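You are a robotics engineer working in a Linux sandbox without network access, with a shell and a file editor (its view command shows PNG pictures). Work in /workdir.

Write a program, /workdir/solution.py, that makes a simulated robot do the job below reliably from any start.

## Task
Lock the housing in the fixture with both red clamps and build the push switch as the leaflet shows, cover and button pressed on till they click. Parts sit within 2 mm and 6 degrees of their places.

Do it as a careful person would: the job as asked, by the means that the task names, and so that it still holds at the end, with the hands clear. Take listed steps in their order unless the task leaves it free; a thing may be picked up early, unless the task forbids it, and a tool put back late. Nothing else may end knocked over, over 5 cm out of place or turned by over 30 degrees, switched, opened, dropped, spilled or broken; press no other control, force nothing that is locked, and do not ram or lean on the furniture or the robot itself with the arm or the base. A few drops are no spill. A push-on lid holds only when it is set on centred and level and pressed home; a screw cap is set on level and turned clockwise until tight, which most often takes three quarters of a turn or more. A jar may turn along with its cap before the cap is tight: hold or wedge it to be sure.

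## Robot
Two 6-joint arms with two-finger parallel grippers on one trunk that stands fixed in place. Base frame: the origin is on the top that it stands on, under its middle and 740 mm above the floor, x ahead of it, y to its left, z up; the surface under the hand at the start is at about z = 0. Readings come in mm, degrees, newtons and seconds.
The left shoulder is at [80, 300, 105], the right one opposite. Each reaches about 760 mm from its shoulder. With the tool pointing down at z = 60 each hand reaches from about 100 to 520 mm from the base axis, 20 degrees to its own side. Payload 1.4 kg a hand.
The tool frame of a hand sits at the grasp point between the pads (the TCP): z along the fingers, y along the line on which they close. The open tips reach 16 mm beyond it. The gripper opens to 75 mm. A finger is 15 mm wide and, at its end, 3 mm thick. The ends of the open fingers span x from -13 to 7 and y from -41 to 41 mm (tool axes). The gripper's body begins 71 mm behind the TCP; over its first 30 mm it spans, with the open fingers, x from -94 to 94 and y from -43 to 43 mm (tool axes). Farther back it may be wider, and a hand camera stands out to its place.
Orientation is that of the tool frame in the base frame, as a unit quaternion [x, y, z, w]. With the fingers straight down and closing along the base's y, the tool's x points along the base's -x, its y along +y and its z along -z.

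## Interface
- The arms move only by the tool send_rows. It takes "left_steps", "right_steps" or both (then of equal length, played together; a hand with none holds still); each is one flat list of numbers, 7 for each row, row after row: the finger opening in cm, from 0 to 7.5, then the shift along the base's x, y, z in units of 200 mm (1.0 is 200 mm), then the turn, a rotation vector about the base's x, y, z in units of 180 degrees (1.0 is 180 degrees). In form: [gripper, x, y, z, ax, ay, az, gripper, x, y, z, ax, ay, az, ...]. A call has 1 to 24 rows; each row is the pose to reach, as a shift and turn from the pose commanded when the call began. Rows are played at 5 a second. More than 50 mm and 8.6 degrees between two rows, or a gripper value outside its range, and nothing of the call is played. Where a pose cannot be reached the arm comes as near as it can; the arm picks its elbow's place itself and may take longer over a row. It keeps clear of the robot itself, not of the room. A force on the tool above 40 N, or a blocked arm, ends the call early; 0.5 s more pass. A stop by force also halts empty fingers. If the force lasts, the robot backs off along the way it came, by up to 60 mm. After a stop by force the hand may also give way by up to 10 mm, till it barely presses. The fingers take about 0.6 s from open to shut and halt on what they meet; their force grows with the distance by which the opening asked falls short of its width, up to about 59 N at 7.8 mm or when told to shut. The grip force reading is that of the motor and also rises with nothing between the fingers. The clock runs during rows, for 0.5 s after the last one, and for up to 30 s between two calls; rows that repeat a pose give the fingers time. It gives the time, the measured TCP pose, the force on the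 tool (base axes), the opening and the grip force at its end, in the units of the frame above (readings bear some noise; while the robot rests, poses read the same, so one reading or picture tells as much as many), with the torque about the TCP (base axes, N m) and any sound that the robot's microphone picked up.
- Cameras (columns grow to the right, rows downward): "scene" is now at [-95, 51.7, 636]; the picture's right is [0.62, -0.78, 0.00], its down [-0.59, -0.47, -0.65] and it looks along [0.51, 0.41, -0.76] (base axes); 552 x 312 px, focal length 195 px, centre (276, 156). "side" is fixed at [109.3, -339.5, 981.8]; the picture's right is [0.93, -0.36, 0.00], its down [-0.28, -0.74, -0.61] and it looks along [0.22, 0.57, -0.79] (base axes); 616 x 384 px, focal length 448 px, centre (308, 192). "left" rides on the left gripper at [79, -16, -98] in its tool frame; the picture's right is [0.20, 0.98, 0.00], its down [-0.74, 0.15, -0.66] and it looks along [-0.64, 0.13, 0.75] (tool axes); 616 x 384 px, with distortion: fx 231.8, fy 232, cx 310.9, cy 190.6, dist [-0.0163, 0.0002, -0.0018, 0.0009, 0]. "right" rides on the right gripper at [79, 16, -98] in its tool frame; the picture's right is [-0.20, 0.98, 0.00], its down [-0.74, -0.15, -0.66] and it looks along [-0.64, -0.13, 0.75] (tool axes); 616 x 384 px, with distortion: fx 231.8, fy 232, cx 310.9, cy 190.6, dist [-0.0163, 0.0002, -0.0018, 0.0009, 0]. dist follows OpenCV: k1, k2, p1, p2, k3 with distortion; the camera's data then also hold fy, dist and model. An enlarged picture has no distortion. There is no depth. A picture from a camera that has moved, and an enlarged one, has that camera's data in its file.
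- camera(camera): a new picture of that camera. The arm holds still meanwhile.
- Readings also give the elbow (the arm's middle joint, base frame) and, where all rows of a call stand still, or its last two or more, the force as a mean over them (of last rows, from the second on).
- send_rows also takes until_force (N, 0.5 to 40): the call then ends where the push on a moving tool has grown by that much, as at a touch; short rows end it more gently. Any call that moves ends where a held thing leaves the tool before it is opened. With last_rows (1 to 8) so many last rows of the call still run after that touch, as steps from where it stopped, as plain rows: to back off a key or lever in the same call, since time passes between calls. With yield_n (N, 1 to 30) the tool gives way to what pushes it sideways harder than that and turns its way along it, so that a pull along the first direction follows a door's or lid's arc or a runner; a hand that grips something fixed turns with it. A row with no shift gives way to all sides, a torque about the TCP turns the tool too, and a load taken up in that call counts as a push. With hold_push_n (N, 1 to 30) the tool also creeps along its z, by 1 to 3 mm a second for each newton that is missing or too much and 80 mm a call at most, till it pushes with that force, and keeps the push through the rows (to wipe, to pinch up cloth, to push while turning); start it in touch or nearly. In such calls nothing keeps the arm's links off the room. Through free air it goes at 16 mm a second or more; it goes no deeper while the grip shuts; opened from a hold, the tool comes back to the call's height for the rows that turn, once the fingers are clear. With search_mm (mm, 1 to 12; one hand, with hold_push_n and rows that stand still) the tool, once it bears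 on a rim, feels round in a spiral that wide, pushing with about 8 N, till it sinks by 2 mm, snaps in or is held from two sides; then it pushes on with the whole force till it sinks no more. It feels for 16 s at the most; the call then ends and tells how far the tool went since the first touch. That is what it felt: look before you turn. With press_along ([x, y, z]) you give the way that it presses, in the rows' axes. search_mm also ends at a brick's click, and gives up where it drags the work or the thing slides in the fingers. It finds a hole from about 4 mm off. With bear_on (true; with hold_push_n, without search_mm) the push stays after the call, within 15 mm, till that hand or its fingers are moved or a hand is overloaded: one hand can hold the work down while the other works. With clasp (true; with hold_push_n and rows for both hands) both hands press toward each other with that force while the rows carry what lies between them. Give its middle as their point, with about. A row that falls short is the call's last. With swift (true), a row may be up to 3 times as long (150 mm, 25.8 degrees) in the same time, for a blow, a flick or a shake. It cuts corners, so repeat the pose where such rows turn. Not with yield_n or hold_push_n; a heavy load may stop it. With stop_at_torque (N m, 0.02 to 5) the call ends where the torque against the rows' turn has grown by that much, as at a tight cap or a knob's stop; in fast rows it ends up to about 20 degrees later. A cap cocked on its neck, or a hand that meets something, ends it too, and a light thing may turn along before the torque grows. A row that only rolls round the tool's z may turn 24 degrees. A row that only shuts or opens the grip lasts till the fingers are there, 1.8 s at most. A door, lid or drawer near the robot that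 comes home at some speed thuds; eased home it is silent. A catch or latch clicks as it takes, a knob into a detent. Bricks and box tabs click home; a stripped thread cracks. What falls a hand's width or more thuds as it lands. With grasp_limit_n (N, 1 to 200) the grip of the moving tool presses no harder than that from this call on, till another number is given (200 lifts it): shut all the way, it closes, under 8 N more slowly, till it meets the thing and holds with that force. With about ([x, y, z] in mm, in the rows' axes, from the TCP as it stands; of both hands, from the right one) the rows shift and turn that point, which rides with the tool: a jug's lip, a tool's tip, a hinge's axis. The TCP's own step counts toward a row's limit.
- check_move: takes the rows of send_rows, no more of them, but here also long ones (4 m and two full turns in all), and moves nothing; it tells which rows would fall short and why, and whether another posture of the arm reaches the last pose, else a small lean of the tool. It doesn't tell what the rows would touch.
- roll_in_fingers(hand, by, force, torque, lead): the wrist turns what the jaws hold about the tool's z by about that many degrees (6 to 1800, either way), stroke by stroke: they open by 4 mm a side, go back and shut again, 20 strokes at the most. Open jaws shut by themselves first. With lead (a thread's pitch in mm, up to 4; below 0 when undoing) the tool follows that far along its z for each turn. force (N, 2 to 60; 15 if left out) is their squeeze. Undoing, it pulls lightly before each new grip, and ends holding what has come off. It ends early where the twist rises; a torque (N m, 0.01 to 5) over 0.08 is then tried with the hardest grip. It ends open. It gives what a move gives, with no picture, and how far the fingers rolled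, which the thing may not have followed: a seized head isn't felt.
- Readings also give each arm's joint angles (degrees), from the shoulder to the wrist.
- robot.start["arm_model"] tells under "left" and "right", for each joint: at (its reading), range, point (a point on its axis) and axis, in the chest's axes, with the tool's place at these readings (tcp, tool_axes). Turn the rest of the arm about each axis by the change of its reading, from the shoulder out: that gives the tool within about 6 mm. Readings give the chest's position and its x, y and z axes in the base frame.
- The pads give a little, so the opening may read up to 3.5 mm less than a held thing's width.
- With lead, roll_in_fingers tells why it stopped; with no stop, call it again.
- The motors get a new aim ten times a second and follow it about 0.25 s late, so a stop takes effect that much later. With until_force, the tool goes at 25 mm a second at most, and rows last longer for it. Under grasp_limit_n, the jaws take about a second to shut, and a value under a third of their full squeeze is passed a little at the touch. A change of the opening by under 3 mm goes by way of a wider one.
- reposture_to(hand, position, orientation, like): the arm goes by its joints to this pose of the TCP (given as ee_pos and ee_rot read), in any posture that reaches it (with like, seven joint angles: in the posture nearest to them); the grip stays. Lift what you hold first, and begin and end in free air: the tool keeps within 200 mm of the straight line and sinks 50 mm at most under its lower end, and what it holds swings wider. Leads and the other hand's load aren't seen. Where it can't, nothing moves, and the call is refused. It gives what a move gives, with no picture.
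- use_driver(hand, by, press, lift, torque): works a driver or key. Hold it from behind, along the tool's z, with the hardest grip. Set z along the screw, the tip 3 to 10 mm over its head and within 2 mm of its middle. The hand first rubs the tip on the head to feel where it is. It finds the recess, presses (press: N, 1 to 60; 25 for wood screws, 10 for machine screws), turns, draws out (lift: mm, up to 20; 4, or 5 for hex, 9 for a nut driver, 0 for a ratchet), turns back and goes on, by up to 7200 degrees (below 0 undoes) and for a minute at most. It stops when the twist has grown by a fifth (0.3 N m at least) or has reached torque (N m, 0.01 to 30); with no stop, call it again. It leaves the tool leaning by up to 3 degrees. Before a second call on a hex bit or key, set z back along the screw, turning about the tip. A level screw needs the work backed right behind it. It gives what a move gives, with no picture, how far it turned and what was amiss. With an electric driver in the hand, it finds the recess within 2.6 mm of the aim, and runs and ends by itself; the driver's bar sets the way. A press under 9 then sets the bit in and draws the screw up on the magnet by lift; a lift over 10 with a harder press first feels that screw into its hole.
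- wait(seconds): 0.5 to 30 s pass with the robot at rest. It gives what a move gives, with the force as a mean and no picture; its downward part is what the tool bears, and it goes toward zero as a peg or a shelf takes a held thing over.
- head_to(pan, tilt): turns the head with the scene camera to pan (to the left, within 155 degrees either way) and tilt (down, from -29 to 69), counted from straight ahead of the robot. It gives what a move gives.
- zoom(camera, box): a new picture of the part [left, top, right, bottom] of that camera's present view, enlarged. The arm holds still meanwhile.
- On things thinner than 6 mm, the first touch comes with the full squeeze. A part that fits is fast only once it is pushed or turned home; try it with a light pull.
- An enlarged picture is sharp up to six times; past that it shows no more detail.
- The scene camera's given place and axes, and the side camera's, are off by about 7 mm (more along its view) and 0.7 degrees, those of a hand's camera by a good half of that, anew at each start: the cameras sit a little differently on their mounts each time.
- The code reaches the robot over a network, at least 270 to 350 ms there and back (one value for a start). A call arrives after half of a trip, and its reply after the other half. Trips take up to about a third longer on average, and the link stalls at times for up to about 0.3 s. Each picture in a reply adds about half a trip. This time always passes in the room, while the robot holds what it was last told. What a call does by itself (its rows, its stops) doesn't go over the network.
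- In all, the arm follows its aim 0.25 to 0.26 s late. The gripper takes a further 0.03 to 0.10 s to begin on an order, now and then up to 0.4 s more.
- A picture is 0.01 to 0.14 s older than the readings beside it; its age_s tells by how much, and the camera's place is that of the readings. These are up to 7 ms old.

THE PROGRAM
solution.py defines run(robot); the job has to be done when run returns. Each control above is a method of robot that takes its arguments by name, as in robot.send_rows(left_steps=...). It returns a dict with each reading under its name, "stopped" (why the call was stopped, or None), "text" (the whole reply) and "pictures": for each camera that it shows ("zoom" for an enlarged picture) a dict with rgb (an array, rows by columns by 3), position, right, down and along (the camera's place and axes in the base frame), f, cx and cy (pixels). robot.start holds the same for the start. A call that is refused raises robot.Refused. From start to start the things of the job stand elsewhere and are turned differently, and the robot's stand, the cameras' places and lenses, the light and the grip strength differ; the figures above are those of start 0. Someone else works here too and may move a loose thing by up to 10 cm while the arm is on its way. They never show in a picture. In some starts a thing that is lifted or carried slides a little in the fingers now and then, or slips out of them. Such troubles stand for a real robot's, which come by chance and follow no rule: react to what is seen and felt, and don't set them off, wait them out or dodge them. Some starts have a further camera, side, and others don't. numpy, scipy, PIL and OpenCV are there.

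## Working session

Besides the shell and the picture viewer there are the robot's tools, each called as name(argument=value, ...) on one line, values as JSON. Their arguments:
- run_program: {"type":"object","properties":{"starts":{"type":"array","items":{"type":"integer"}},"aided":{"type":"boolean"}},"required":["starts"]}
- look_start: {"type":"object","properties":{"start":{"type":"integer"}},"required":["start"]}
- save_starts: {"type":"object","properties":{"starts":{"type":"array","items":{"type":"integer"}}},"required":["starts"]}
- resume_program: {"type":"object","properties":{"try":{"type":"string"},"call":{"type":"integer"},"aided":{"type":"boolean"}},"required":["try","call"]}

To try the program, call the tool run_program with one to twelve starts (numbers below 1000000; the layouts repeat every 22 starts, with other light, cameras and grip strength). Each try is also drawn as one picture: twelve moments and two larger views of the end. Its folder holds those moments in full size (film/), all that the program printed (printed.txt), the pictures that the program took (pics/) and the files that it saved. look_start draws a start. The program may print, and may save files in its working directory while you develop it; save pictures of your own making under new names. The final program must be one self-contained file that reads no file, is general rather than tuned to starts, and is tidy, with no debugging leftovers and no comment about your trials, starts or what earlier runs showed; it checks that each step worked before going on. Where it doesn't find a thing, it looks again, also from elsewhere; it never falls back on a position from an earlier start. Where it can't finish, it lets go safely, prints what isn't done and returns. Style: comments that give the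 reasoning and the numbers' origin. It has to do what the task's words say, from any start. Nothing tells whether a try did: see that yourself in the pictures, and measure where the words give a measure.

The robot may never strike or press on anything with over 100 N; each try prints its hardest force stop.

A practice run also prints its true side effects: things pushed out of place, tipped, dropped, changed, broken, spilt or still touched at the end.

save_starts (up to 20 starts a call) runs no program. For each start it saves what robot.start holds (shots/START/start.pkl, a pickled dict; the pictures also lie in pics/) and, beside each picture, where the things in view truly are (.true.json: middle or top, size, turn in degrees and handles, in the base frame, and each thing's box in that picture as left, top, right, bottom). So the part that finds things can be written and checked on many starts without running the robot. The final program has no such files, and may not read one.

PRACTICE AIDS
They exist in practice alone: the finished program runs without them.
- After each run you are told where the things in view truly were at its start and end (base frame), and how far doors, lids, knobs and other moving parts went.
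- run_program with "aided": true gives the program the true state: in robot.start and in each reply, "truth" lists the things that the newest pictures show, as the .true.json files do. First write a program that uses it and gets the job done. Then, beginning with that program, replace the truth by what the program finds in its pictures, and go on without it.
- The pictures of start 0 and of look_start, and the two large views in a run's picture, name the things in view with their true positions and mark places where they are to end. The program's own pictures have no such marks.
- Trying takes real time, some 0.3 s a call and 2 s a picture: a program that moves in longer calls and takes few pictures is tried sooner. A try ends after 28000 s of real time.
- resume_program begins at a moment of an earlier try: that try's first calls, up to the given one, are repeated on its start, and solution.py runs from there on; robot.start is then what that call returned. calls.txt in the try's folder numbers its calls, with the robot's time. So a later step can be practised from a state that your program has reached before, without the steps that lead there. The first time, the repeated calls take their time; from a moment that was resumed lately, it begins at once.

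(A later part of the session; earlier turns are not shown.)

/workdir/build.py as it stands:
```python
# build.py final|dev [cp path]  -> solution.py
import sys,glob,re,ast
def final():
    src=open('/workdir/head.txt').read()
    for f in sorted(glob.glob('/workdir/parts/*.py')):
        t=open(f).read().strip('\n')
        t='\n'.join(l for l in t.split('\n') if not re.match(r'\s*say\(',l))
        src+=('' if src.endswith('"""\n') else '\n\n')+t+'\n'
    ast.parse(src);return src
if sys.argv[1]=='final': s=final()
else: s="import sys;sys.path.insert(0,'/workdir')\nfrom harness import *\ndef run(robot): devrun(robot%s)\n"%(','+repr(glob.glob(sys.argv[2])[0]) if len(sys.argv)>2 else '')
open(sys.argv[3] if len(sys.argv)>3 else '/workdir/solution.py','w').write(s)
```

```bash
cd /workdir; cat parts/80_planning.py
```

```text
# ======================================================================================
# Choosing grasps.  Costs are in rough units of risk: under 3 is easy, over 10 is a last resort.
# ======================================================================================

# A seat lies in the frame of its base.  On the way down the part's foot passes the gates, where it
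# first has to be in line with something.  The depth is how far down the fingers may take hold; at an
# opening of span both fingertips fit on its top, to press it.
Seat = namedtuple("Seat", "base x y z gates depth span snaps", defaults=[False])
SEATS = {
    "housing": Seat("fixture", 0, 0, NEST_FLOOR, (NEST_TOP,), 8.5, 34),
    "contact unit": Seat("housing", 0, -7, 7, (HOUSING_TOP,), 9, 15),
    "orange terminal": Seat("housing", -34, -7, 7, (HOUSING_TOP,), 9, 0),
    "green terminal": Seat("housing", 34, -7, 7, (HOUSING_TOP,), 9, 0),
    "first cord grip": Seat("housing", -34, 17, 7, (HOUSING_TOP,), 8, 0),
    "second cord grip": Seat("housing", 34, 17, 7, (HOUSING_TOP,), 8, 0),
    "lamp": Seat("housing", 0, 17, 7, (HOUSING_TOP,), 12, 0),
    "cover": Seat("housing", 0, 0, 17, (28, HOUSING_TOP), 13, 40, snaps=True),
    "button": Seat("housing", 0, -7, 39.5, (46,), 10, 0, snaps=True),
}
PAD = np.array([0, 0, TIP - 4])         # the middle of the part of the pads that grips
PITCHES = range(-50, 41, 10)            # beyond these the camera or the gripper's rail meets the bench
STAGING = 8.0                           # the cost of setting a part down and taking it anew
RAKE_DEPTH = 6                          # how much deeper than a part's edge the fingers go, where they can
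STROKES = np.arange(0, 106, 15)         # lengths by which a part may be raked; in longer ones it gets away sideways

# Further handles of upright parts, as (x, y, height of the top, turn of the closing line, width):
# the walls between the housing's pockets and the contact unit's plunger.
HANDLES = {"housing": [(x, -7, HOUSING_TOP, yaw, 9.2) for x in (-18, 18) for yaw in (90, 270)],
           "contact unit": [(0, 0, 39, yaw, 7.0) for yaw in range(0, 360, 30)]}
# Where no square grasp will do, the fingers may close askew, by these (turn, slope); the part gives way.
SKEWS = list(product((0, -12, 12, -24, 24), repeat=2))

# T is the tool's pose in the part once it is held, and width the part's between the pads; as the fingers
# begin to shut, these are the approach and the span.  The cost tells how awkward the hold is.
Grasp = namedtuple("Grasp", "T width cost approach span", defaults=[0, None, None])
# A pose on the bench, and the cost that is left from there.
Stage = namedtuple("Stage", "place rest cost")


def pinch(point, yaw, pitch, slope=0):
    """The tool with its pads at a point, closing along y turned by the yaw, leaning about that line."""
    R = rot_z(yaw) @ rot_x(slope) @ rot_y(pitch) @ DOWN
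    return pose(R, point - R @ PAD)


def backed_off(T, distance, vertical):
    """Tool poses drawn back, either straight up or along the fingers."""
    return shift(z=distance) @ T if vertical else T @ shift(z=-distance)


def extent(kind, rest):
    """Lowest and highest corner of the block by which a part is gripped, when it lies in this rest."""
    x, y, z = kind.size
    corners = apply(rest, lattice((-x / 2, x / 2), (-y / 2, y / 2), (0, z)))
    return corners.min(0), corners.max(0)


def grasps(name, T, skews=SKEWS[:1]):
    """Ways to take a part that lies as T does between the pads.  One that is not upright is taken
    by its middle, so that it can be set down on another face.  A long one may be taken near an end."""
    kind, holds, found = kind_of(name), [], []
    rest = max(kind.rests(), key=lambda rest: rest[2, :3] @ T[2, :3])
    low, high = extent(kind, rest)
    for yaw in range(0, 360, 30 if kind.period == 0 and abs(rest[2, 2]) > 0.9 else 90):
        length, width = (high - low)[[1, 0] if yaw % 180 == 90 else [0, 1]]
        for along in (0, -36, 36) if length > 100 else (0,):
            x, y, _ = (low + high) / 2 + along * rot_z(yaw)[:, 0]
            depth = SEATS[name].depth if tilt_of(rest) < 1 else high[2] / 2 + 7
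            holds.append((x, y, high[2] - depth, yaw, width, abs(along) / 18))
    if tilt_of(rest) < 1:
        holds += [(x, y, top - 9, yaw, width, 2) for x, y, top, yaw, width in HANDLES.get(name, ())]
    for (x, y, lowest, yaw, width, cost), pitch, (turn, slope) in product(holds, PITCHES, skews):
        skew = np.radians(np.hypot(turn, slope))
        span = width / np.cos(skew) + 24 * np.tan(skew)         # the part faces up to 24 mm of each finger
        if span < FULL_OPENING - 8:
            # The lowest corner of the fingertips is at the given height; on a slope, that of the upper one.
            below_pad = 4 * np.cos(np.radians(pitch)) + 6 * abs(np.sin(np.radians(pitch)))
            point = np.array([x, y, max(lowest - width / 2 * np.tan(np.radians(abs(slope))), 2.5) + below_pad])
            found.append(Grasp(inv(rest) @ pinch(point, yaw, pitch), width, cost + (pitch / 25) ** 2 + (turn / 12) ** 2 + (slope / 9) ** 2,
                               inv(rest) @ pinch(point, yaw + turn, pitch, slope), span))
    return found


class Planner(Finder):
    def __init__(self, robot):
        super().__init__(robot)
        self.failures = []          # (side, tool pose) of attempts that came to nothing
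        self.stages = {}

    def seat(self, name, turn=0.0, z=None):
        seat = SEATS[name]
        return self.pose(seat.base) @ upright(seat.x, seat.y, turn, seat.z if z is None else z)

    def misgivings(self, arm, poses):
        """A cost for tool poses like those that failed before, and for calling on the farther arm."""
        costs = np.full(len(poses), 1.5 * (arm.side != self.order[0]))
        for side, T in self.failures:
            apart = np.linalg.norm((poses - T)[:, :3, 3], axis=1) / 40, np.linalg.norm((poses - T)[:, :3, :3], axis=(1, 2)) / 0.5
            costs += 4 * (side == arm.side) * np.exp(-np.square(apart).sum(0))
        return costs

    def awkwardness(self, arm, poses, openings, solids, needed, vertical):
        """A cost for each tool pose and the last 40 mm to it; infinite where it cannot be done or
        leaves less than the needed room (mm)."""
        poses, openings = np.reshape(poses, (-1, 4, 4)), np.round(openings) + np.zeros(len(poses))
        joints = np.stack([arm.solve(backed_off(poses, distance, vertical)) for distance in (0, 15, 40)], 1)
        room = arm.room(joints).min(1)
        costs = np.where(room > 1, 3 / (1 + np.abs(room)), np.inf)
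        for opening in np.unique(openings):
            index = np.flatnonzero(np.isfinite(costs) & (openings == opening))
            if len(index):
                # The floor is let down by what the hand's balls allow for errors, as the bench has been measured.
                # A guard is only roughly known, and at worst the robot refuses the move, so it may be tried.
                clear = self.clearance(arm, joints[index].reshape(-1, 6), opening, solids, floor=-3, daring=14).reshape(-1, 3).min(1)
                costs[index] += np.interp(arm.guard(joints[index, 0], opening), (-12, -2, 2, 12), (30, 20, 5, 0))
                costs[index] += np.where(clear > needed, 2 / (1 + np.abs(clear - needed)), np.inf)
        return costs + self.misgivings(arm, poses)

    def pick_costs(self, arm, name, options):
        """Cost and finger opening for each grasp.  The fingers stray by up to 4 mm as they come down,
        so they open wide where there is room."""
        solids, poses = self.obstacles(arm, name), self.pose(name) @ [grasp.approach for grasp in options]
        best, spans = (np.full(len(options), np.inf), np.zeros(len(options))), np.array([grasp.span for grasp in options])
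        for gap in (19, 12, 7):
            openings = np.minimum(2 * np.ceil((spans + gap) / 2), FULL_OPENING)
            costs = self.awkwardness(arm, poses, openings, solids, 2.5 if gap > 7 else 0.5, self.belief.parent[name] is not None)
            costs += np.array([grasp.cost for grasp in options]) + np.square(np.maximum(19 - (openings - spans), 0) / 4.5)
            best = np.minimum(costs, best[0]), np.where(costs < best[0], openings, best[1])
        body = apply(self.pose(name), kind_of(name).corners[::2])
        for k in np.flatnonzero(np.isfinite(best[0])):      # the hand camera has to see the part
            best[0][k] += 30 * hidden(body, apply(poses[k], arm.mount[:3, 3]), solids).mean() ** 2
        return best

    def fitting_costs(self, arm, name, options):
        """Cost and best turn in its seat for each grasp.  The camera has to look down into the seat,
        which it does up to a lean of about 35 degrees."""
        turns, solids = np.arange(0, 360, kind_of(name).period or 45), self.obstacles(arm, name)
        leans, costs = 180 - np.array([tilt_of(grasp.T) for grasp in options]), np.full((len(options), len(turns)), np.inf)
        usable = np.flatnonzero(leans < 35)
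        if len(usable):
            poses = [self.seat(name, turn, SEATS[name].z + 3) @ options[k].T for k in usable for turn in turns]
            openings = np.repeat([options[k].width + 4 for k in usable], len(turns))
            costs[usable] = self.awkwardness(arm, poses, openings, solids, 0.5, True).reshape(len(usable), -1)
        off_middle = np.array([norm(apply(grasp.T, PAD)[:2]) for grasp in options])      # it would tilt under the push
        return costs.min(1) + (leans / 25) ** 2 + (off_middle / 12) ** 2, turns[costs.argmin(1)]

    def free_places(self, name):
        """Level poses on bare bench where a part has room: at up to 20 spots, well apart, by preference
        roomy, in easy reach and near to where it is."""
        kind, solids = kind_of(name), self.solids((*SIDES, name))
        cells = GRID[ndimage.binary_erosion(ndimage.binary_closing(self.bench, iterations=2), iterations=2)]
        room = np.min([solid.distance(cells + (0, 0, 5)) for solid in solids], 0) - min(kind.size) / 2
        reach, away = (np.linalg.norm((cells - point)[:, :2], axis=1) for point in (shoulder(self.order[0]), self.pose(name)[:3, 3]))
        merit, spots = np.where(room > 25, np.minimum(room, 90) - 0.3 * np.maximum(np.abs(reach - 380) - 100, 0) - 0.15 * away, -np.inf), []
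        while len(spots) < 20 and np.isfinite(merit).any():
            spots.append(cells[merit.argmax()])
            merit[np.linalg.norm(cells - spots[-1], axis=1) < 75] = -np.inf
        places = np.reshape([upright(*spot[:2], yaw) for spot in spots for yaw in range(0, 360, 30)], (-1, 4, 4))
        return places[gaps(carried(places, self.load_points(name, shift(z=2))), 0, solids) > 15]

    def list_stages(self, name):
        """Where a part could be set down.  Upright, the cost left is that of the best grasp from which
        it can be fitted; on its side it needs one more turn in the air, upside down two."""
        if name not in self.stages:
            places = self.free_places(name)
            options, left = grasps(name, np.eye(4)), np.full(len(places), 1.5 * STAGING)
            for arm in self.arms.values():
                fitting = self.fitting_costs(arm, name, options)[0]
                for k in np.argsort(fitting)[:min(10, np.isfinite(fitting).sum())]:
                    picking = self.awkwardness(arm, places @ options[k].T, min(options[k].width + 19, FULL_OPENING),
                                               self.obstacles(arm, name), 2.5, False)
                    left = np.minimum(left, picking + options[k].cost + fitting[k])
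            self.stages[name] = [Stage(places, rest, left if tilt_of(rest) < 1 else STAGING * (1 + tilt_of(rest) / 90))
                                 for rest in kind_of(name).rests()]
        return self.stages[name]

    def staging(self, arm, name, grasp):
        """The best way to set down a part in this hold, as (cost, its pose at the touch, its pose at rest).
        It may touch down on an edge, leaning by under half the angle at which it would topple."""
        kind, best, solids = kind_of(name), (np.inf, None, None), self.obstacles(arm, name)
        for places, rest, left in self.list_stages(name):
            tool, (low, high) = rest @ grasp.T, extent(kind, rest)
            pitch = np.degrees(np.arctan2(tool[2, 0], -tool[2, 2]))
            topple = np.degrees(np.arctan2(np.abs(tool[1::-1, 1]) @ (high - low)[:2], high[2]))
            lean = pitch - np.clip(pitch, -42, 30)
            if abs(tool[2, 1]) > 0.45 or abs(lean) > topple / 2 + 10:
                continue
            lean = np.clip(lean, -topple / 2, topple / 2)
            touch = from_twist(np.r_[0, 0, 0, -lean * tool[:3, 1]]) @ rest
            touch = shift(z=-apply(touch, kind.corners)[:, 2].min()) @ touch
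            costs = STAGING + left + abs(lean) / 8 + np.linalg.norm((places - self.pose(name))[:, :3, 3], axis=1) / 400
            trial = np.flatnonzero((costs < best[0]) & (arm.room(arm.solve(places @ touch @ grasp.T)) > 1))
            trial = trial[np.argsort(costs[trial])[:30]]
            costs = costs[trial] + self.awkwardness(arm, places[trial] @ touch @ grasp.T, min(grasp.width + 14, FULL_OPENING), solids, 2.5, False)
            if len(trial) and costs.min() < best[0]:
                best = costs.min(), places[trial[costs.argmin()]] @ touch, places[trial[costs.argmin()]] @ rest
        return best

    def choose_grasp(self, name):
        """The cost, arm, grasp and opening that bring a part to its seat most easily, at once or by stages."""
        best = (np.inf,)
        for skews, enough in ((SKEWS[:1], 2 * STAGING), (SKEWS[1:], np.inf)):
            options, choices = grasps(name, self.pose(name), skews), []
            for arm in self.arms.values():
                picking, openings = self.pick_costs(arm, name, options)
                usable = np.argsort(picking)[:min(np.isfinite(picking).sum(), 60)]
                fitting = self.fitting_costs(arm, name, [options[k] for k in usable])[0]
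                choices += [(picking[k], cost, arm, options[k], openings[k]) for k, cost in zip(usable, fitting)]
            best = min([best] + [(picking + fitting, *choice) for picking, fitting, *choice in choices], key=lambda choice: choice[0])
            for picking, _, arm, grasp, opening in sorted(choices, key=lambda choice: choice[0])[:30]:
                if picking + STAGING + 2 < best[0]:
                    best = min(best, (picking + self.staging(arm, name, grasp)[0], arm, grasp, opening), key=lambda choice: choice[0])
            if best[0] < enough:
                break
        say("choice", name, round(best[0], 1), np.isfinite(best[0]) and (best[1].side, fmt(best[2].T), fmt(inv(best[2].T) @ best[2].approach), best[3]))
        return best

    def unease(self, name, places):
        """How badly (mm) places on the bench suit a part: beyond a steep hand's reach, close to a shoulder, or hemmed in."""
        reach = reach_of(places)
        room = np.min([solid.distance(places * (1, 1, 0) + (0, 0, 5)) for solid in self.solids((*SIDES, name))], 0)
        return np.maximum(reach - 480, 0) + np.maximum(200 - reach, 0) + np.maximum(45 - room, 0)

    def catches(self, name):
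        """Where fingertips could rake a part, as (cost, point, direction, gain for each length of stroke).
        They should reach 7 mm beyond its trailing edge.  On its top they only catch in a pocket, or
        tip it over, which brings it nearer too."""
        T, solids, found = self.pose(name), self.solids((*SIDES, name)), []
        body = [solid.moved(T) for solid in kind_of(name).shape.solids if solid.radius > 9]      # not the plunger
        middle = np.r_[body[0].middle[:2], max(solid.corners[:, 2].max() for solid in body) - 2]
        outline = self.load_points(name, shift(z=3) @ T)
        far = reach_of(middle) > 680
        for way, side, _ in (rot_z(bearing).T for bearing in range(0, 360, 20)):
            room = gaps(outline + (STROKES[:, None] * way)[:, None], 0, solids)
            free = room > min(3, room[0] - 0.5)
            gains = (self.unease(name, middle[None]) - self.unease(name, middle + STROKES[:, None] * way)) * free.cumprod()
            for aside, beyond in product((0, -0.25, 0.25), (7, 3, -6, -14, -24) if far else (7,)) if gains.max() > 10 else ():
                ray = middle + aside * np.ptp(outline @ side) * side - np.arange(-40, 80)[:, None] * way
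                within = ray[np.min([solid.distance(ray) for solid in body], 0) < 0.5]
                if len(within) > 8 - beyond:
                    found.append(((7 - beyond) / 4 + 2 * (beyond < 0) + 8 * abs(aside), within[-1] - beyond * way, way, gains))
        return sorted(found, key=lambda catch: catch[0] - catch[3].max() / 20)

    def choose_stroke(self, name):
        """The cost, the arm, the tool's pose in the part and the move by which to rake a part to a better place.
        A hand that leans should be drawn back along itself, or it may squeeze the part outward."""
        T, tips, best = self.pose(name), lattice((-6, 6), (-2.8, 2.8), [TIP]), (np.inf,)
        own = [solid.moved(T) for solid in kind_of(name).shape.solids]
        for (cost, point, way, gains), arm in product(self.catches(name), self.arms.values()):
            if cost - gains.max() / 20 > best[0]:
                break
            x, y, _ = point - shoulder(arm.side)
            turns = [rot_z(np.degrees(np.arctan2(y, x))) @ rot_y(pitch) @ rot_z(roll) @ DOWN
                     for pitch in (*range(-72, -40, 3), *range(-40, 41, 10)) for roll in range(-112, 113, 16)]
            poses = np.array([pose(R, point - R @ tips[(tips @ R[2]).argmin()]) for R in turns])
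            deeper = shift(z=-RAKE_DEPTH * (reach_of(point) < CLOSE))
            joints = arm.solve(np.array([shift(*length * way) @ deeper @ poses for length in STROKES]))
            solids, usable, rooms = self.obstacles(arm, name), np.flatnonzero(arm.room(joints[0]) > 0), np.full(len(poses), 30.0)
            usable = usable[self.clearance(arm, arm.solve(shift(z=10) @ poses[usable]), 0, own) > 0.5]
            costs = cost + 1 + poses[:, 2, 2] + 8 * (np.linalg.norm(poses[:, :2, 2], axis=1) + poses[:, :3, 2] @ way)
            costs += self.misgivings(arm, poses)
            for length, gain, along in zip(STROKES, gains, joints):
                usable = usable[arm.room(along[usable]) > 0]
                rooms[usable] = np.minimum(rooms[usable], self.clearance(arm, along[usable], 0, solids, floor=-4))
                usable = usable[rooms[usable] > 1]
                for k in usable if gain > 10 else ():
                    best = min(best, (costs[k] + 6 / (1 + rooms[k]) - gain / 20, arm, inv(T) @ poses[k], length * way), key=lambda choice: choice[0])
        say("stroke", name, best[0], len(best) > 1 and (best[1].side, fmt(T @ best[2]), np.round(best[1].solve(T @ best[2])), best[3], apply(best[2], (0, 0, TIP))))
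        return best
```

```bash
cd /workdir; cat parts/85_handling.py; cat harness.py; cat tr.sh
```

```text
# ======================================================================================
# Picking up, setting down, fitting and pressing
# ======================================================================================

GRIP_FORCE = 35


class Handler(Planner):
    def __init__(self, robot):
        super().__init__(robot)
        self.attempt = None         # the side and tool pose of what is being tried
        self.source = None          # where the held part came from
        self.fitted, self.snapped = set(), set()
        self.presses = dict.fromkeys(PARTS, 0)

    def confirm(self, arm, name):
        if not self.look(arm, name)[0]:
            if name in PARTS:
                self.lose(name)
            raise Setback(f"the {name} is not where it was")

    def close_on(self, arm, name, grasp, opening):
        """Come down over a thing, lining up by eye, and grip it.  Gives the way back, as a function of the tool's pose."""
        def target():
            return self.pose(name) @ grasp.approach

        def above(T):
            return backed_off(T, rise if vertical else rise / -T[2, 2], vertical)

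        vertical, gap = self.belief.parent[name] is not None, (opening - grasp.span) / 2
        top = apply(self.pose(name), kind_of(name).corners)[:, 2].max()
        rise = top + 10 - apply(target(), lattice((-6, 6), (-opening / 2, opening / 2), [TIP]))[:, 2].min()
        self.call_on(arm)
        self.attempt, arm.grip = (arm.side, target()), opening
        self.travel(arm, arm.solve(above(target())))
        for _ in range(1 if gap > 7 else 3):
            self.confirm(arm, name)
            if not arm.settle(above(target()), within=gap / 4, height=4):
                break
        arm.move(target())
        for _ in range(2):
            self.confirm(arm, name)
            if not arm.settle(target(), within=1.3):
                break
        arm.set_fingers(0, grasp_limit_n=GRIP_FORCE)
        if not max(grasp.width - 5, 2) < arm.opening < grasp.span + 2.5:
            arm.set_fingers(opening)
            arm.withdraw(above(arm.T))
            raise Setback(f"the fingers did not close on the {name}")
        return above

    def pick(self, arm, name, grasp, opening):
        above, self.source = self.close_on(arm, name, grasp, opening), self.pose(name)
        # The pads have centred the part and turned it square to themselves.
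        T, pad = self.belief.relative(arm.tool, name)[0], apply(grasp.T, PAD)
        square = Rotation.align_vectors([[0, 1, 0]], [T[:3, :3] @ grasp.T[:3, 1]])[0].as_matrix() @ T[:3, :3]
        self.belief.put(name, pose(square, apply(T, pad) * (1, 0, 1) - square @ pad), np.zeros((6, 6)), arm.tool)
        arm.held, arm.width = name, max(grasp.width, arm.opening)
        skew = norm(to_twist(inv(grasp.T) @ grasp.approach)[3:])
        self.may_slide(arm, 0.8 + skew / 8, 0.4 + skew / 20, 0.7 + skew / 2, 2 + skew / 4)
        say("closed", arm.opening, grasp.width, grasp.span)
        arm.withdraw(shift(z=4) @ arm.T, shift(z=4) @ above(arm.T))
        self.check_hold(arm)

    def may_slide(self, arm, along, across, twist, swing):
        """Allow for the held part to shift along the pads and across them, to twist, and to swing between them."""
        A = adjoint(inv(self.belief.value[arm.held]) @ shift(*PAD))
        self.belief.loosen(arm.held, A @ spread(along, across, along, twist, swing, twist) @ A.T)

    def landmarks(self):
        """The large things from which the seats are reckoned."""
        return ["fixture"] + [name for name in ("housing", "cover") if name in self.fitted]

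    def check_hold(self, arm, at_seat=False):
        """Measure how the part sits in the fingers now, since it may have slid, and where its seat is."""
        name = arm.held
        self.may_slide(arm, 0.5, 0.1, 0.2, 1.5)
        view = self.picture(arm, name, *[SEATS[name].base] * at_seat)
        if at_seat and not any([self.measure(view, landmark) for landmark in self.landmarks()]):
            raise Setback("the fixture cannot be made out")
        if not self.measure(view, name):
            # It has slid far or, if it is held by something round, it has turned.
            self.may_slide(arm, 3, 0.3, 3, 10)
            hold = self.belief.value[name]
            fits = [self.fit(view, name, self.pose(name) @ upright(0, 0, turn)) for turn in range(-30, 31, 15)]
            self.belief.value[name] = inv(arm.T) @ max(fits, key=lambda fit: fit.merit).T
            if not self.measure(view, name):
                self.belief.value[name] = hold
                raise Setback(f"the {name} cannot be made out in the fingers")

    def let_go(self, arm, wider, base, T, doubt):
        """Open by so many mm; the part is then taken to lie at T in its base."""
        arm.relax()
        arm.set_fingers(arm.width + wider)
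        self.belief.put(arm.held, T, doubt, base)
        arm.held = None

    def set_down(self, arm, touch, rest):
        name = arm.held
        tool = touch @ inv(self.belief.value[name])
        self.attempt = arm.side, tool
        self.travel(arm, arm.solve(backed_off(tool, 30, False)))
        arm.move(shift(z=4) @ tool)
        arm.move(shift(z=-5) @ tool, touching=True)        # the arm knows the bench's height to about 3 mm
        self.let_go(arm, 14, None, rest, level_spread(rest, 4, 0.3, 0.1, 6))
        arm.withdraw(backed_off(arm.T, 38, False))
        self.confirm(arm, name)

    def rake(self, arm, name, stroke, move):
        """Draw a part along the bench with the shut fingers."""
        def raised(T, height):
            return arm.solve(T) - height * arm.sink(arm.solve(T))

        def starts():
            """The picture may show that the planned start is a little beyond the arm's joints or inside a guard."""
            tool = self.pose(name) @ stroke
            ways = [rot_z(bearing)[:, 0] for bearing in range(0, 360, 20)] if close else [unit(move)]
            away = max(ways, key=lambda way: np.nan_to_num(arm.guard(arm.solve(shift(*3 * way) @ tool)[None], 0)[0]))
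            return [T for back in range(0, 11, 2) for T in [shift(*back * away) @ tool] if arm.room(arm.solve(T)) > -0.5] or [tool]

        self.call_on(arm)
        tool = self.pose(name) @ stroke
        tip = apply(tool, (0, 0, TIP))
        self.attempt, arm.grip, close = (arm.side, tool), 0, reach_of(tip) < CLOSE
        self.travel(arm, raised(tool, 25))
        for _ in range(2):
            self.confirm(arm, name)
            with suppress(Barred):
                arm.follow([raised(starts()[0], 12)])
        # Farther out the fingers may land on the edge; aiming at the bench's level makes them bear on it with 2 or 3 N.
        depth = RAKE_DEPTH if close else tip[2] - 4
        for tool in starts():
            with suppress(Barred):
                arm.follow([arm.solve(tool)] + [raised(shift(*t * move) @ tool, -depth) for t in np.linspace(0, 1, 16)], touching=True)
                break
        else:
            raise Setback(f"the {name} is too near to the robot's body")
        say("raked", fmt(inv(shift(*move) @ tool) @ arm.T), arm.force, fmt(tool), fmt(self.pose(name) @ stroke))
        self.belief.put(name, shift(*move) @ self.pose(name), spread(12, 12, 1, 1, 1, 15))
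        self.lose(name)
        arm.follow([arm.joints - 35 * arm.sink(arm.joints)], touching=True)

    def push(self, arm, name, force):
        """Press straight down, ever harder, until something snaps or the force (N) is reached.  The
        reading is rough, but it keeps the push clear of the robot's own stop at 40 N."""
        start, heard = arm.T, len(arm.sounds)
        for push in np.arange(6, force + 1, 6):
            arm.follow([arm.solve(shift(z=-push / STIFFNESS) @ start)], touching=True)
            say("push", push, fmt(self.belief.relative("fixture", arm.tool)[0]), arm.force, arm.sounds[heard:])
            if arm.sounds[heard:] or arm.force > min(force + 6, 28) or arm.T[2, 3] < start[2, 3] - 8:
                break

    def note_snap(self, arm, name, heard):
        if SEATS[name].snaps and any("snap" in sound or "click" in sound for sound in arm.sounds[heard:]):
            self.snapped.add(name)

    def insert(self, arm, turn):
        """Lower the held part into its seat, lining it up by eye above each gate.  If it does not pass,
        the next tries aim a little aside, first along the fingers' x, which the camera judges worst."""
        name, seat, heard = arm.held, SEATS[arm.held], len(arm.sounds)

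        def tool_at(z, aside=(0, 0)):
            T = self.seat(name, turn, z) @ inv(self.belief.value[name])
            return shift(*T[:2, :2] @ aside) @ T

        def height():
            return self.belief.relative(seat.base, name)[0][2, 3]

        def lower(gate, aside):
            """Gives whether the part passed the gate."""
            for look in range(4):
                above = tool_frame(arm.side, arm.solve(tool_at(gate - 1, aside)) - 5.5 * dip) @ self.belief.value[arm.tool]
                if not arm.settle(above, within=0.6, point=self.belief.value[name][:3, 3]) and look:
                    break
                self.check_hold(arm, at_seat=True)
            say("entry", fmt(inv(self.seat(name, turn, gate)) @ self.pose(name)))
            path, last = [arm.joints + t * (height() - gate + 3) * dip for t in (0.5, 1)], gate == seat.gates[-1]
            if last:
                # Aiming 12 mm too deep presses it home with about 6 N.
                path += [arm.solve(tool_at(z, aside)) for z in np.arange(gate - 6, seat.z - 12, -4)]
            arm.follow(path, touching=True)
            say("down", fmt(inv(self.seat(name, turn, 0)) @ self.pose(name)), arm.force, arm.sounds[heard:])
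            if last and seat.snaps and not arm.sounds[heard:]:
                self.push(arm, name, 12)        # much more would slide the part in the fingers
            self.note_snap(arm, name, heard)
            if name in self.snapped:
                return True
            self.check_hold(arm, at_seat=True)
            say("seen", fmt(inv(self.seat(name, turn, 0)) @ self.pose(name)))
            return height() < min(gate - 1.5, seat.z + (1.5 if seat.snaps else 4) if last else gate)

        self.attempt, dip = (arm.side, tool_at(seat.z + 3)), arm.dip(self.seat(name)[:3, 3])
        self.travel(arm, arm.solve(tool_at(seat.gates[0] + 22)))
        self.check_hold(arm, at_seat=True)
        for gate in seat.gates:
            for aside in ((0, 0), (0, 0), (1.4, 0), (-1.4, 0), (0, 1.2), (0, -1.2)):
                if name in self.snapped or lower(gate, aside):
                    break
                arm.withdraw(shift(z=gate + 4 - height()) @ arm.T)
            else:
                raise Setback(f"the {name} does not go in")
        self.let_go(arm, 5, seat.base, upright(seat.x, seat.y, turn, seat.z), spread(0.4, 0.4, 0.5 if name in self.snapped else 2, 0.7, 0.7, 0.7))
        arm.withdraw(shift(z=28) @ arm.T)
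        self.check_seat(arm, name)

    def off_seat(self, name):
        """How far (mm) a part lies beside or above its seat, and its tilt.  It cannot lie below."""
        T = inv(self.seat(name)) @ self.pose(name)
        return norm([*T[:2, 3], max(T[2, 3], 0)]), tilt_of(T)

    def check_seat(self, arm, name):
        """Measure a part that should be in its seat, from a second place if it is not made out at once."""
        for again in (False, True):
            view = self.picture(arm, name, SEATS[name].base)
            for landmark in self.landmarks():
                self.measure(view, landmark)
            if self.measure(view, name):
                break
            self.belief.loosen(name, spread(2, 2, 5, 6, 6, 4))
            arm = None if again else self.go_and_see(self.pose(name)[:3, 3], 170, afresh=True)
            if arm is None:
                self.lose(name)
                raise Setback(f"the {name} is not in its place")
        distance, tilt = self.off_seat(name)
        say("seat", name, fmt(inv(self.seat(name)) @ self.pose(name)))
        # The job allows 2 mm and 6 degrees.  A part that has snapped or was pressed can be nowhere but home,
        # so its picture only has to rule out that it has come off again.
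        sure = name in self.snapped or self.presses[name] > 0
        if distance < (3.5 if sure else 2) and tilt < 5 and (name in self.snapped or not SEATS[name].snaps):
            self.fitted.add(name)
        else:
            self.snapped.discard(name)

    def press(self, name):
        """Press a part home with the fingertips."""
        kind, span, choices = kind_of(name), SEATS[name].span, []
        point = np.array([0, 0, kind.size[2] + 4 if name != "housing" else HOUSING_TOP + 4])
        options = [pinch(point, yaw, pitch) for yaw in range(90, 450, 180 if span > 20 else 90) for pitch in (0, -10, 10, -20, 20)]
        for arm in self.arms.values():
            costs = self.awkwardness(arm, self.pose(name) @ options, span, self.obstacles(arm, name), 0.5, True)
            choices += [(cost + (180 - tilt_of(T)) / 10, arm, T) for cost, T in zip(costs, options)]
        cost, arm, T = min(choices, key=lambda choice: choice[0])
        if not np.isfinite(cost):
            raise Setback(f"the {name} cannot be pressed")
        self.call_on(arm)
        self.attempt, arm.grip, heard = (arm.side, self.pose(name) @ T), span, len(arm.sounds)
        self.travel(arm, arm.solve(shift(z=20) @ self.pose(name) @ T))
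        for rise in (20, 5):
            self.look(arm, SEATS[name].base, name)
            arm.settle(shift(z=rise - 2) @ self.pose(name) @ T, within=1.0)
        arm.move(self.pose(name) @ T, touching=True)
        self.push(arm, name, 30 if SEATS[name].snaps else 12)
        self.note_snap(arm, name, heard)
        self.presses[name] += 1
        arm.relax()
        arm.set_fingers(span)
        arm.withdraw(shift(z=25) @ arm.T)
        arm.set_fingers(45)         # out of the camera's way
        self.belief.loosen(name, spread(0.5, 0.5, 3, 3, 3, 1))
        self.check_seat(arm, name)

    # ---- The clamps ---------------------------------------------------------------------

    def clamp_angle(self, name):
        return -CLAMPS[name] * yaw_of(self.belief.value[name])

    def measure_clamp(self, arm, name, expected):
        """Find a clamp's angle: near the expected one, or else wherever it fits best."""
        def assume(angle):
            self.belief.put(name, clamp_pose(CLAMPS[name], angle), spread(0.3, 0.3, 0.3, 0.1, 0.1, 4), "fixture")

        def merit(angle):
            assume(angle)
            return self.fit(view, name).merit

        assume(expected)
        view = self.picture(arm, name, "housing")
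        for landmark in self.landmarks():
            self.measure(view, landmark)
        if not self.measure(view, name):
            assume(max(range(0, 91, 10), key=merit))
            self.measure(view, name)

    def turn_clamp(self, name):
        """Take a clamp by its wing and turn it toward shut, as far as one hold allows.  It clicks at 90
        degrees; the hand goes 4 further, since the wrist trails under load."""
        def clamp_at(angle):
            return self.pose("fixture") @ clamp_pose(CLAMPS[name], angle)

        angles, choices = np.linspace(self.clamp_angle(name), 94, 13), []
        options = [Grasp(T, 7.8, (pitch / 20) ** 2, T, 7.8) for yaw in (90, 270) for pitch in range(-30, 31, 10) for T in [pinch((0, 0, 90.5), yaw, pitch)]]
        for arm in self.arms.values():
            costs = self.awkwardness(arm, [clamp_at(angle) @ grasp.T for grasp in options for angle in angles], 24,
                                     self.obstacles(arm, name), 2.5, True).reshape(len(options), -1)
            for grasp, along, count in zip(options, costs, np.isfinite(costs).cumprod(1).sum(1)):
                if count > 2:
                    choices.append((along[:count].max() + grasp.cost + (count < len(angles)) * (STAGING + 5 - count / 3), arm, grasp, count))
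        if not choices:
            raise Setback(f"the {name} is out of reach")
        _, arm, grasp, count = min(choices, key=lambda choice: choice[0])
        above = self.close_on(arm, name, grasp, 24)
        hold, heard = inv(clamp_at(self.clamp_angle(name))) @ arm.T, len(arm.sounds)
        arm.move(*[clamp_at(angle) @ hold for angle in angles[1:count]], touching=True)
        say("turned", fmt(inv(self.pose("fixture")) @ arm.T @ inv(hold)), self.robot.last[arm.side + "_wrist_force"], arm.sounds[heard:])
        arm.relax()
        arm.set_fingers(24)
        arm.withdraw(above(arm.T))
        self.belief.loosen("housing", spread(0.2, 0.2, 0.3, 0.2, 0.2, 0.2))
        self.measure_clamp(arm, name, min(90, angles[count - 1]))
        say("clamp", name, self.clamp_angle(name))
        if self.clamp_angle(name) > (80 if arm.sounds[heard:] else 87):
            self.fitted.add(name)
# dev only: tracing wrappers round the final-style parts
from lib import *
import lib,os,traceback
class Wrap:
    def __init__(s,robot):
        s._r=robot;s.start=robot.start;s.Refused=robot.Refused;s.n=0;s.last=robot.start;s.truth={};s.clock=0;s.note(robot.start)
    def note(s,r):
        s.clock=r.get('clock',s.clock)
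        if r.get('truth'): s.truth=r['truth']
    def __getattr__(s,n):
        if n.startswith('_'): raise AttributeError(n)
        def call(**kw):
            r=getattr(s._r,n)(**kw);s.n+=1;s.note(r)
            if 'clock' in r:
                s.last=r
                odd=[l for l in r['text'].splitlines() if not l.startswith(('clock','left_','right_','chest','head pan','left joints allow','right joints allow'))]
                odd=[l for l in odd if not l.startswith("stops so far")]
                if odd or r["stopped"]: say('  TEXT',n,r['stopped'],' | '.join(odd)[:300])
            return r
        return call
    def __getstate__(s): return {k:v for k,v in s.__dict__.items() if k not in('_r','Refused','last')}
    def __setstate__(s,d): s.__dict__.update(d)
W=[None];T0=time.time();TRACE=[]
def say(*a):
    if not TRACE: TRACE.append(open('trace.txt','w'))
    print(f'[{W[0].n:3d}]',*a,file=TRACE[0],flush=True)
def wrap_robot(robot):
    TRACE.clear();W[0]=Wrap(robot);return W[0]
def fmt(T): return '(%.1f %.1f %.1f | %.1f %.1f %.1f)'%tuple(to_twist(T))
_fit=Cell.fit
def fit(self,view,name,expected=None):
    t=time.time();E=self.pose(name) if expected is None else expected;d=self.belief.doubt(view.camera,name)
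    f=_fit(self,view,name,expected)
    say(f'   fit {name} sup {f.support:.2f} mer {f.merit:.2f} L{f.length:.0f} f{view.f:.0f} off',fmt(inv(E)@f.T),'sig %.1f %.1f'%(np.sqrt(np.trace(d[:3,:3])),np.sqrt(np.trace(d[3:,3:]))),f'{time.time()-t:.1f}s')
    os.makedirs('fits',exist_ok=True);o=self.occluders(view,[name])
    if max(view.size)<1000:
        view.im=draw(view,kind_of(name).shape,f.T,o,im=getattr(view,'im',None));cv2.imwrite(f'fits/{W[0].n:03d}.jpg',view.im,[1,85])
    pickle.dump(dict(rgb=cv2.imencode('.png',view.rgb)[1],f=view.f,centre=view.centre,T=view.T,E=E,fit=f.T,doubt=d,others=[x for x in o if norm(x.middle-E[:3,3])<250],name=name),open(f'fits/{W[0].n:03d}_{name.split()[0]}.pkl','wb')) if os.path.exists('/workdir/KEEP') else None
    return f
Cell.fit=fit
_settle=Arm.settle
def settle(self,T,*a,**k):
    n=W[0].n;e0=fmt(inv(self.T)@T);r=_settle(self,T,*a,**k);say(f'   settle {e0} -> {fmt(inv(self.T)@T)} in {W[0].n-n}');return r
Arm.settle=settle
_travel=Cell.travel
def travel(self,arm,goal):
    t=time.time();r=_travel(self,arm,goal);say(f'   travel {arm.side} {np.round(goal)} err {np.round(arm.joints-goal,1)} {time.time()-t:.1f}s');return r
def checkpoint(obj,label):
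    pickle.dump(obj,open(f'cp_{label}.pkl','wb'));say('CHECKPOINT',label,'call',W[0].n)
def restore(robot,path):
    obj=pickle.load(open(path,'rb'));w=obj.robot;w._r=robot;w.Refused=robot.Refused;w.last=robot.start;W[0]=w;TRACE.clear();return obj
lib.say=say;lib.fmt=fmt
KEY={'contact unit':'contact','orange terminal':'orange','green terminal':'green','first cord grip':'cord','second cord grip':'cord'}
def seed(cell,S):
    B=cell.belief;rng=np.random.default_rng(0)
    for name in ['fixture','leaflet',*PARTS]:
        T=truepose(S,KEY.get(name,name))[name.startswith('second')]
        T=shift(*rng.normal(0,3,2))@T;B.put(name,T,level_spread(T,5,.3,.1,2));cell.known.add(name)
    for name,end in CLAMPS.items(): B.put(name,clamp_pose(end,0),spread(.3,.3,.3,.1,.1,2),'fixture');cell.known.add(name)
def fetch(cell,arm,name):
    B=cell.belief
    V=cell.viewpoints(arm,cell.pose(name)[:3,3],190,but=(name,));cell.travel(arm,V[0]);say(name,cell.look(arm,name),fmt(cell.pose(name)))
    G=grasps(kind_of(name),np.eye(4),SEATS[name].depth,(-30,-20,-10,0,10,20,30))
    p,op=cell.pick_costs(arm,name,cell.pose(name),G);f,turn=cell.fitting_costs(arm,name,G);k=np.argmin(p+f)
    say('grasp',k,fmt(G[k].T),op[k],turn[k],(p+f)[k])
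    if not np.isfinite((p+f)[k]): return None
    cell.pick(arm,name,G[k],op[k]);say('held',arm.opening,fmt(inv(B.value[name])))
    return turn[k]

_advance=Job.advance
def advance(self,name):
    pickle.dump(self,open(f'cp_{W[0].n:03d}.pkl','wb'));say('ADVANCE',name,'clock',W[0].clock)
    return _advance(self,name)
Job.advance=advance
_find=Finder.find
def find(self,name):
    say('FIND',name);r=_find(self,name);say('FOUND',name,fmt(self.pose(name)));return r
Finder.find=find
_route=Cell.route
def route(self,arm,goal):
    t=time.time();r=_route(self,arm,goal);say(f'   route {arm.side} {np.round(goal)} {None if r is None else len(r)} {time.time()-t:.1f}s');return r
Cell.route=route
def devrun(robot,path=None):
    job=restore(robot,path) if path else Job(wrap_robot(robot))
    try:
        job.build();job.finish()
    except Exception: say(traceback.format_exc());print(traceback.format_exc()[-600:])
    say('END clock',W[0].clock)
def seeded(robot):
    S=int(os.getcwd().split('start')[-1].split('_')[0])%22;J=Job(wrap_robot(robot))
    for name in ['fixture','leaflet',*PARTS]:
        P=truepose(S,KEY.get(name,name))
        if len(P)>name.startswith('second'): T=P[name.startswith('second')];J.belief.put(name,T,level_spread(T,3,.3,.1,2));J.known.add(name)
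    for name,end in CLAMPS.items(): J.belief.put(name,clamp_pose(end,0),spread(.3,.3,.3,.1,.1,2),'fixture');J.known.add(name)
    J.order.sort(key=lambda side: norm(J.pose('fixture')[:3,3]-shoulder(side)))
    J.bench=J.in_range(GRID)&(GRID[...,0]>120)&(np.linalg.norm(GRID-J.pose('fixture')[:3,3],axis=2)<330)
    return J,S
#!/bin/bash
# tr.sh RUN [from] [to] [grep -v pattern]
sed 's/np.float64//g;s/np.float32//g;s/array//g;s/  */ /g' /workdir/runs/$1*/trace.txt | awk -v a=${2:-0} -v b=${3:-9999} '{n=$0; sub(/^\[ */,"",n); n=n+0; if($0 !~ /^\[/ || (n>=a && n<=b)) print}' | grep -Ev "${4:- fit | route | settle |hints|inspect|FIND|FOUND|plates|deliver}" | cut -c1-${W:-190}
```

```bash
cd /workdir; python3 -m pyflakes --version 2>/dev/null; python3 build.py final x /tmp/f.py && python3 - <<'E'
import ast,builtins
src=open('/tmp/f.py').read()
t=ast.parse(src)
defined=set(dir(builtins))
for n in ast.walk(t):
    if isinstance(n,(ast.FunctionDef,ast.ClassDef)): defined.add(n.name)
    if isinstance(n,ast.Name) and isinstance(n.ctx,ast.Store): defined.add(n.id)
    if isinstance(n,ast.arg): defined.add(n.arg)
    if isinstance(n,(ast.Import,ast.ImportFrom)):
        for a in n.names: defined.add((a.asname or a.name).split('.')[0])
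    if isinstance(n,ast.ExceptHandler) and n.name: defined.add(n.name)
print({n.id for n in ast.walk(t) if isinstance(n,ast.Name) and n.id not in defined})
attrs={n.attr for n in ast.walk(t) if isinstance(n,ast.Attribute) and isinstance(n.value,ast.Name) and n.value.id in('self','arm')}
st={n.attr for n in ast.walk(t) if isinstance(n,ast.Attribute) and isinstance(n.ctx,ast.Store)}|defined
print(attrs-st)
E
python3 build.py dev; cat solution.py; cat parts/45_search.py
```

```text
set()
set()
import sys;sys.path.insert(0,'/workdir')
from harness import *
def run(robot): devrun(robot)
# ======================================================================================
# Searching pictures
# ======================================================================================

GRID = np.stack(np.broadcast_arrays(np.arange(-120, 880, 20)[:, None], np.arange(-1100, 1100, 20), 0.0), -1)    # on the bench
BENCH_TINT = np.array([-0.15, 0.15, 4.9])       # log red/green, log blue/green and log green of the bench in plain light


class Search:
    """Finds things on a level surface in one view: their colour suggests places, a coarse
    comparison of edges and colours gives the turn, and the fit has the last word."""

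    def __init__(self, view, others, swatches):
        """The swatches are the tints that this camera has seen at the bench's level; this view's are added."""
        self.view, self.others, self.fields, self.maps = view, others, {}, {}
        log = np.log(view.smooth + 8)
        tint = np.dstack([log[..., 0] - log[..., 1], log[..., 2] - log[..., 1], log[..., 1]])
        near = GRID[np.linalg.norm(GRID - (250, 0, 0), axis=2) < 600] + (0, 0, 1)
        swatches += list(sample_image(tint, view.project(near[self.in_sight(near)])))
        # The bench is the reference for colour, which takes out the light and the camera's cast.
        # Whatever these are, it is the bluest of the large surfaces.
        seen = np.array(swatches + [BENCH_TINT] * 3)
        usual = seen[np.argsort(seen[:, 1] - seen[:, 0])[int(0.85 * len(seen))]]
        for _ in range(4):
            usual = seen[np.linalg.norm((seen - usual)[:, :2], axis=1) < 0.05].mean(0)
        sparse = tint[::4, ::4].reshape(-1, 3)
        bench = sparse[np.linalg.norm((sparse - usual)[:, :2], axis=1) < 0.08]
        self.tint = tint - np.float32(np.median(bench, 0) if len(bench) > 200 else usual)
        self.bench = self.likeness((0, 0, -0.2), (0.04, 0.04, 0.6))

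    def likeness(self, tint, spreads):
        d = (self.tint - np.float32(tint)) / np.float32(spreads)
        return np.exp(-np.square(np.einsum("ijk,ijk->ij", d, d) / 9))      # flat-topped, ends at 3 spreads

    def colour(self, kind):
        if kind not in self.maps:
            self.maps[kind] = self.likeness(kind.tint, kind.spreads) * (1 - self.bench)
        return self.maps[kind]

    def ridges(self, pixels):
        """Edges as vectors at twice their normal's angle, spread over about so many pixels."""
        level = max(0, int(round(2 * np.log2(pixels))))
        if level not in self.fields:
            blur = 0.6 * 2 ** (level / 2)
            log = np.log(cv2.GaussianBlur(self.view.smooth, (0, 0), blur) + 30)
            gx, gy = (cv2.Sobel(log, cv2.CV_32F, *order, scale=blur / 8) for order in ((1, 0), (0, 1)))
            xx, yy, xy = (np.einsum("ijk,ijk->ij", a, b) for a, b in ((gx, gx), (gy, gy), (gx, gy)))
            self.fields[level] = np.dstack([xx - yy, 2 * xy]) / (xx + yy + 0.04 ** 2)[..., None]
        return self.fields[level]

    def in_sight(self, points):
        seen = self.view.inside(self.view.project(points))
        seen[seen] = ~hidden(points[seen], self.view.eye, self.others)
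        return seen

    def patches(self, kind, height, middle, reach, allowed):
        """Middles of the patches of the kind's colour that have bench round them, the best first.
        They are sought at this height, within reach of a middle, where the test allows."""
        step = 1.5 * kind.grain
        xs = np.arange(-reach, reach + step, step)
        points = np.stack(np.broadcast_arrays(middle[0] + xs[:, None], middle[1] + xs, height), -1)
        uv = self.view.project(points)
        value = sample_image(self.colour(kind), uv)
        strong = value > 0.2
        strong[strong] = allowed(points[strong]) & self.in_sight(points[strong])
        size = max(1, np.ptp(kind.coloured[:, 0]) / 5 / step)
        value = ndimage.gaussian_filter(value * strong, size)
        bench = ndimage.uniform_filter(sample_image(self.bench, uv) * self.view.inside(uv), int(3.5 * kind.radius / step))
        peaks = np.argwhere((value == ndimage.maximum_filter(value, int(4 * size + 3))) & (value > 0.1) & (bench > 0.1))
        return [points[i, j] for i, j in sorted(peaks, key=lambda ij: -(value * np.minimum(bench, 0.6))[tuple(ij)])]

    def slide(self, kind, T, reach):
        """Try the thing at T and on a level grid round it.  Gives the best score (up to 1) and pose."""
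        view, shape = self.view, kind.sketch
        seen = seen_samples(view, shape, T, self.others)
        if seen.sum() < 6:
            return 0.0, T
        _, normal, _, span = view.edges_of(shape, T, seen)
        steps = kind.grain * np.arange(-np.ceil(reach / kind.grain), np.ceil(reach / kind.grain) + 1)
        moves = np.stack(np.broadcast_arrays(steps[:, None], steps, 0), -1).reshape(-1, 1, 3)

        def under(image, points):
            return sample_image(image, view.pixels(apply(inv(view.T), points) + moves @ view.T[:3, :3]))

        pixels = kind.grain * view.f / norm(view.eye - T[:3, 3])
        doubled = np.c_[normal[:, 0] ** 2 - normal[:, 1] ** 2, 2 * normal[:, 0] * normal[:, 1]]
        edges = (under(self.ridges(pixels), apply(T, shape.samples[seen, :3])) * doubled).sum(2) @ span / span.sum()
        score = 0.5 * edges
        # Its own colour should show inside it, and the bench round its outline; what is hidden counts half.
        inside = apply(T, kind.coloured)
        outline = cv2.convexHull(view.project(apply(T, kind.corners)).astype(np.float32))[:, 0]
        outline = np.concatenate([outline + t * (np.roll(outline, 1, 0) - outline) for t in (0.25, 0.75)])
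        around = view.on_plane(outline + 2.5 * pixels * unit(outline - outline.mean(0)), 0)
        for weight, image, points in ((0.3, self.colour(kind), inside), (0.2, self.bench, around)):
            score += weight * np.where(self.in_sight(points), under(image, points), 0.5).mean(1)
        best = np.argmax(score)
        return score[best], shift(*moves[best, 0]) @ T

    def locate(self, kind, place, reach, rests, covariance, turns=None):
        """Best fit of a thing whose colour is near this place, in any of these rests, and at any turn
        unless their range is given."""
        step = min(20, np.degrees(1.5 * kind.grain / kind.radius))
        trials = []
        for k, rest in enumerate(rests):
            first, last = turns or (0, kind.period if tilt_of(rest) < 1 else 360)
            for yaw in np.linspace(first, last, max(1, int((last - first) / step)), endpoint=False):
                T = upright(0, 0, yaw) @ rest
                T = shift(*(place - apply(T, kind.coloured).mean(0))[:2]) @ T
                trials.append((*self.slide(kind, T, reach), k, yaw))
        trials.sort(key=lambda trial: -trial[0])
        fits, tried = [], []
        for score, T, k, yaw in trials:
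            if len(fits) < 4 and score > 0.8 * trials[0][0] > 0.36 and all(k != j or abs(wrap(yaw - y)) > 35 for j, y in tried):
                tried.append((k, yaw))
                fit = fit_shape([self.view], kind.shape, T, covariance(T), self.others, capture=kind.grain)
                fit.score = self.slide(kind, fit.T, 0)[0]
                fit.guess, fit.quality = T, fit.support + fit.score
                fits.append(fit)
        fits.sort(key=lambda fit: -fit.quality)
        if fits:
            fits[0].margin = fits[0].quality - max([f.quality for f in fits[1:] if norm(to_twist(inv(f.T) @ fits[0].T)[3:]) > 20] + [0])
        return fits[0] if fits else None
```

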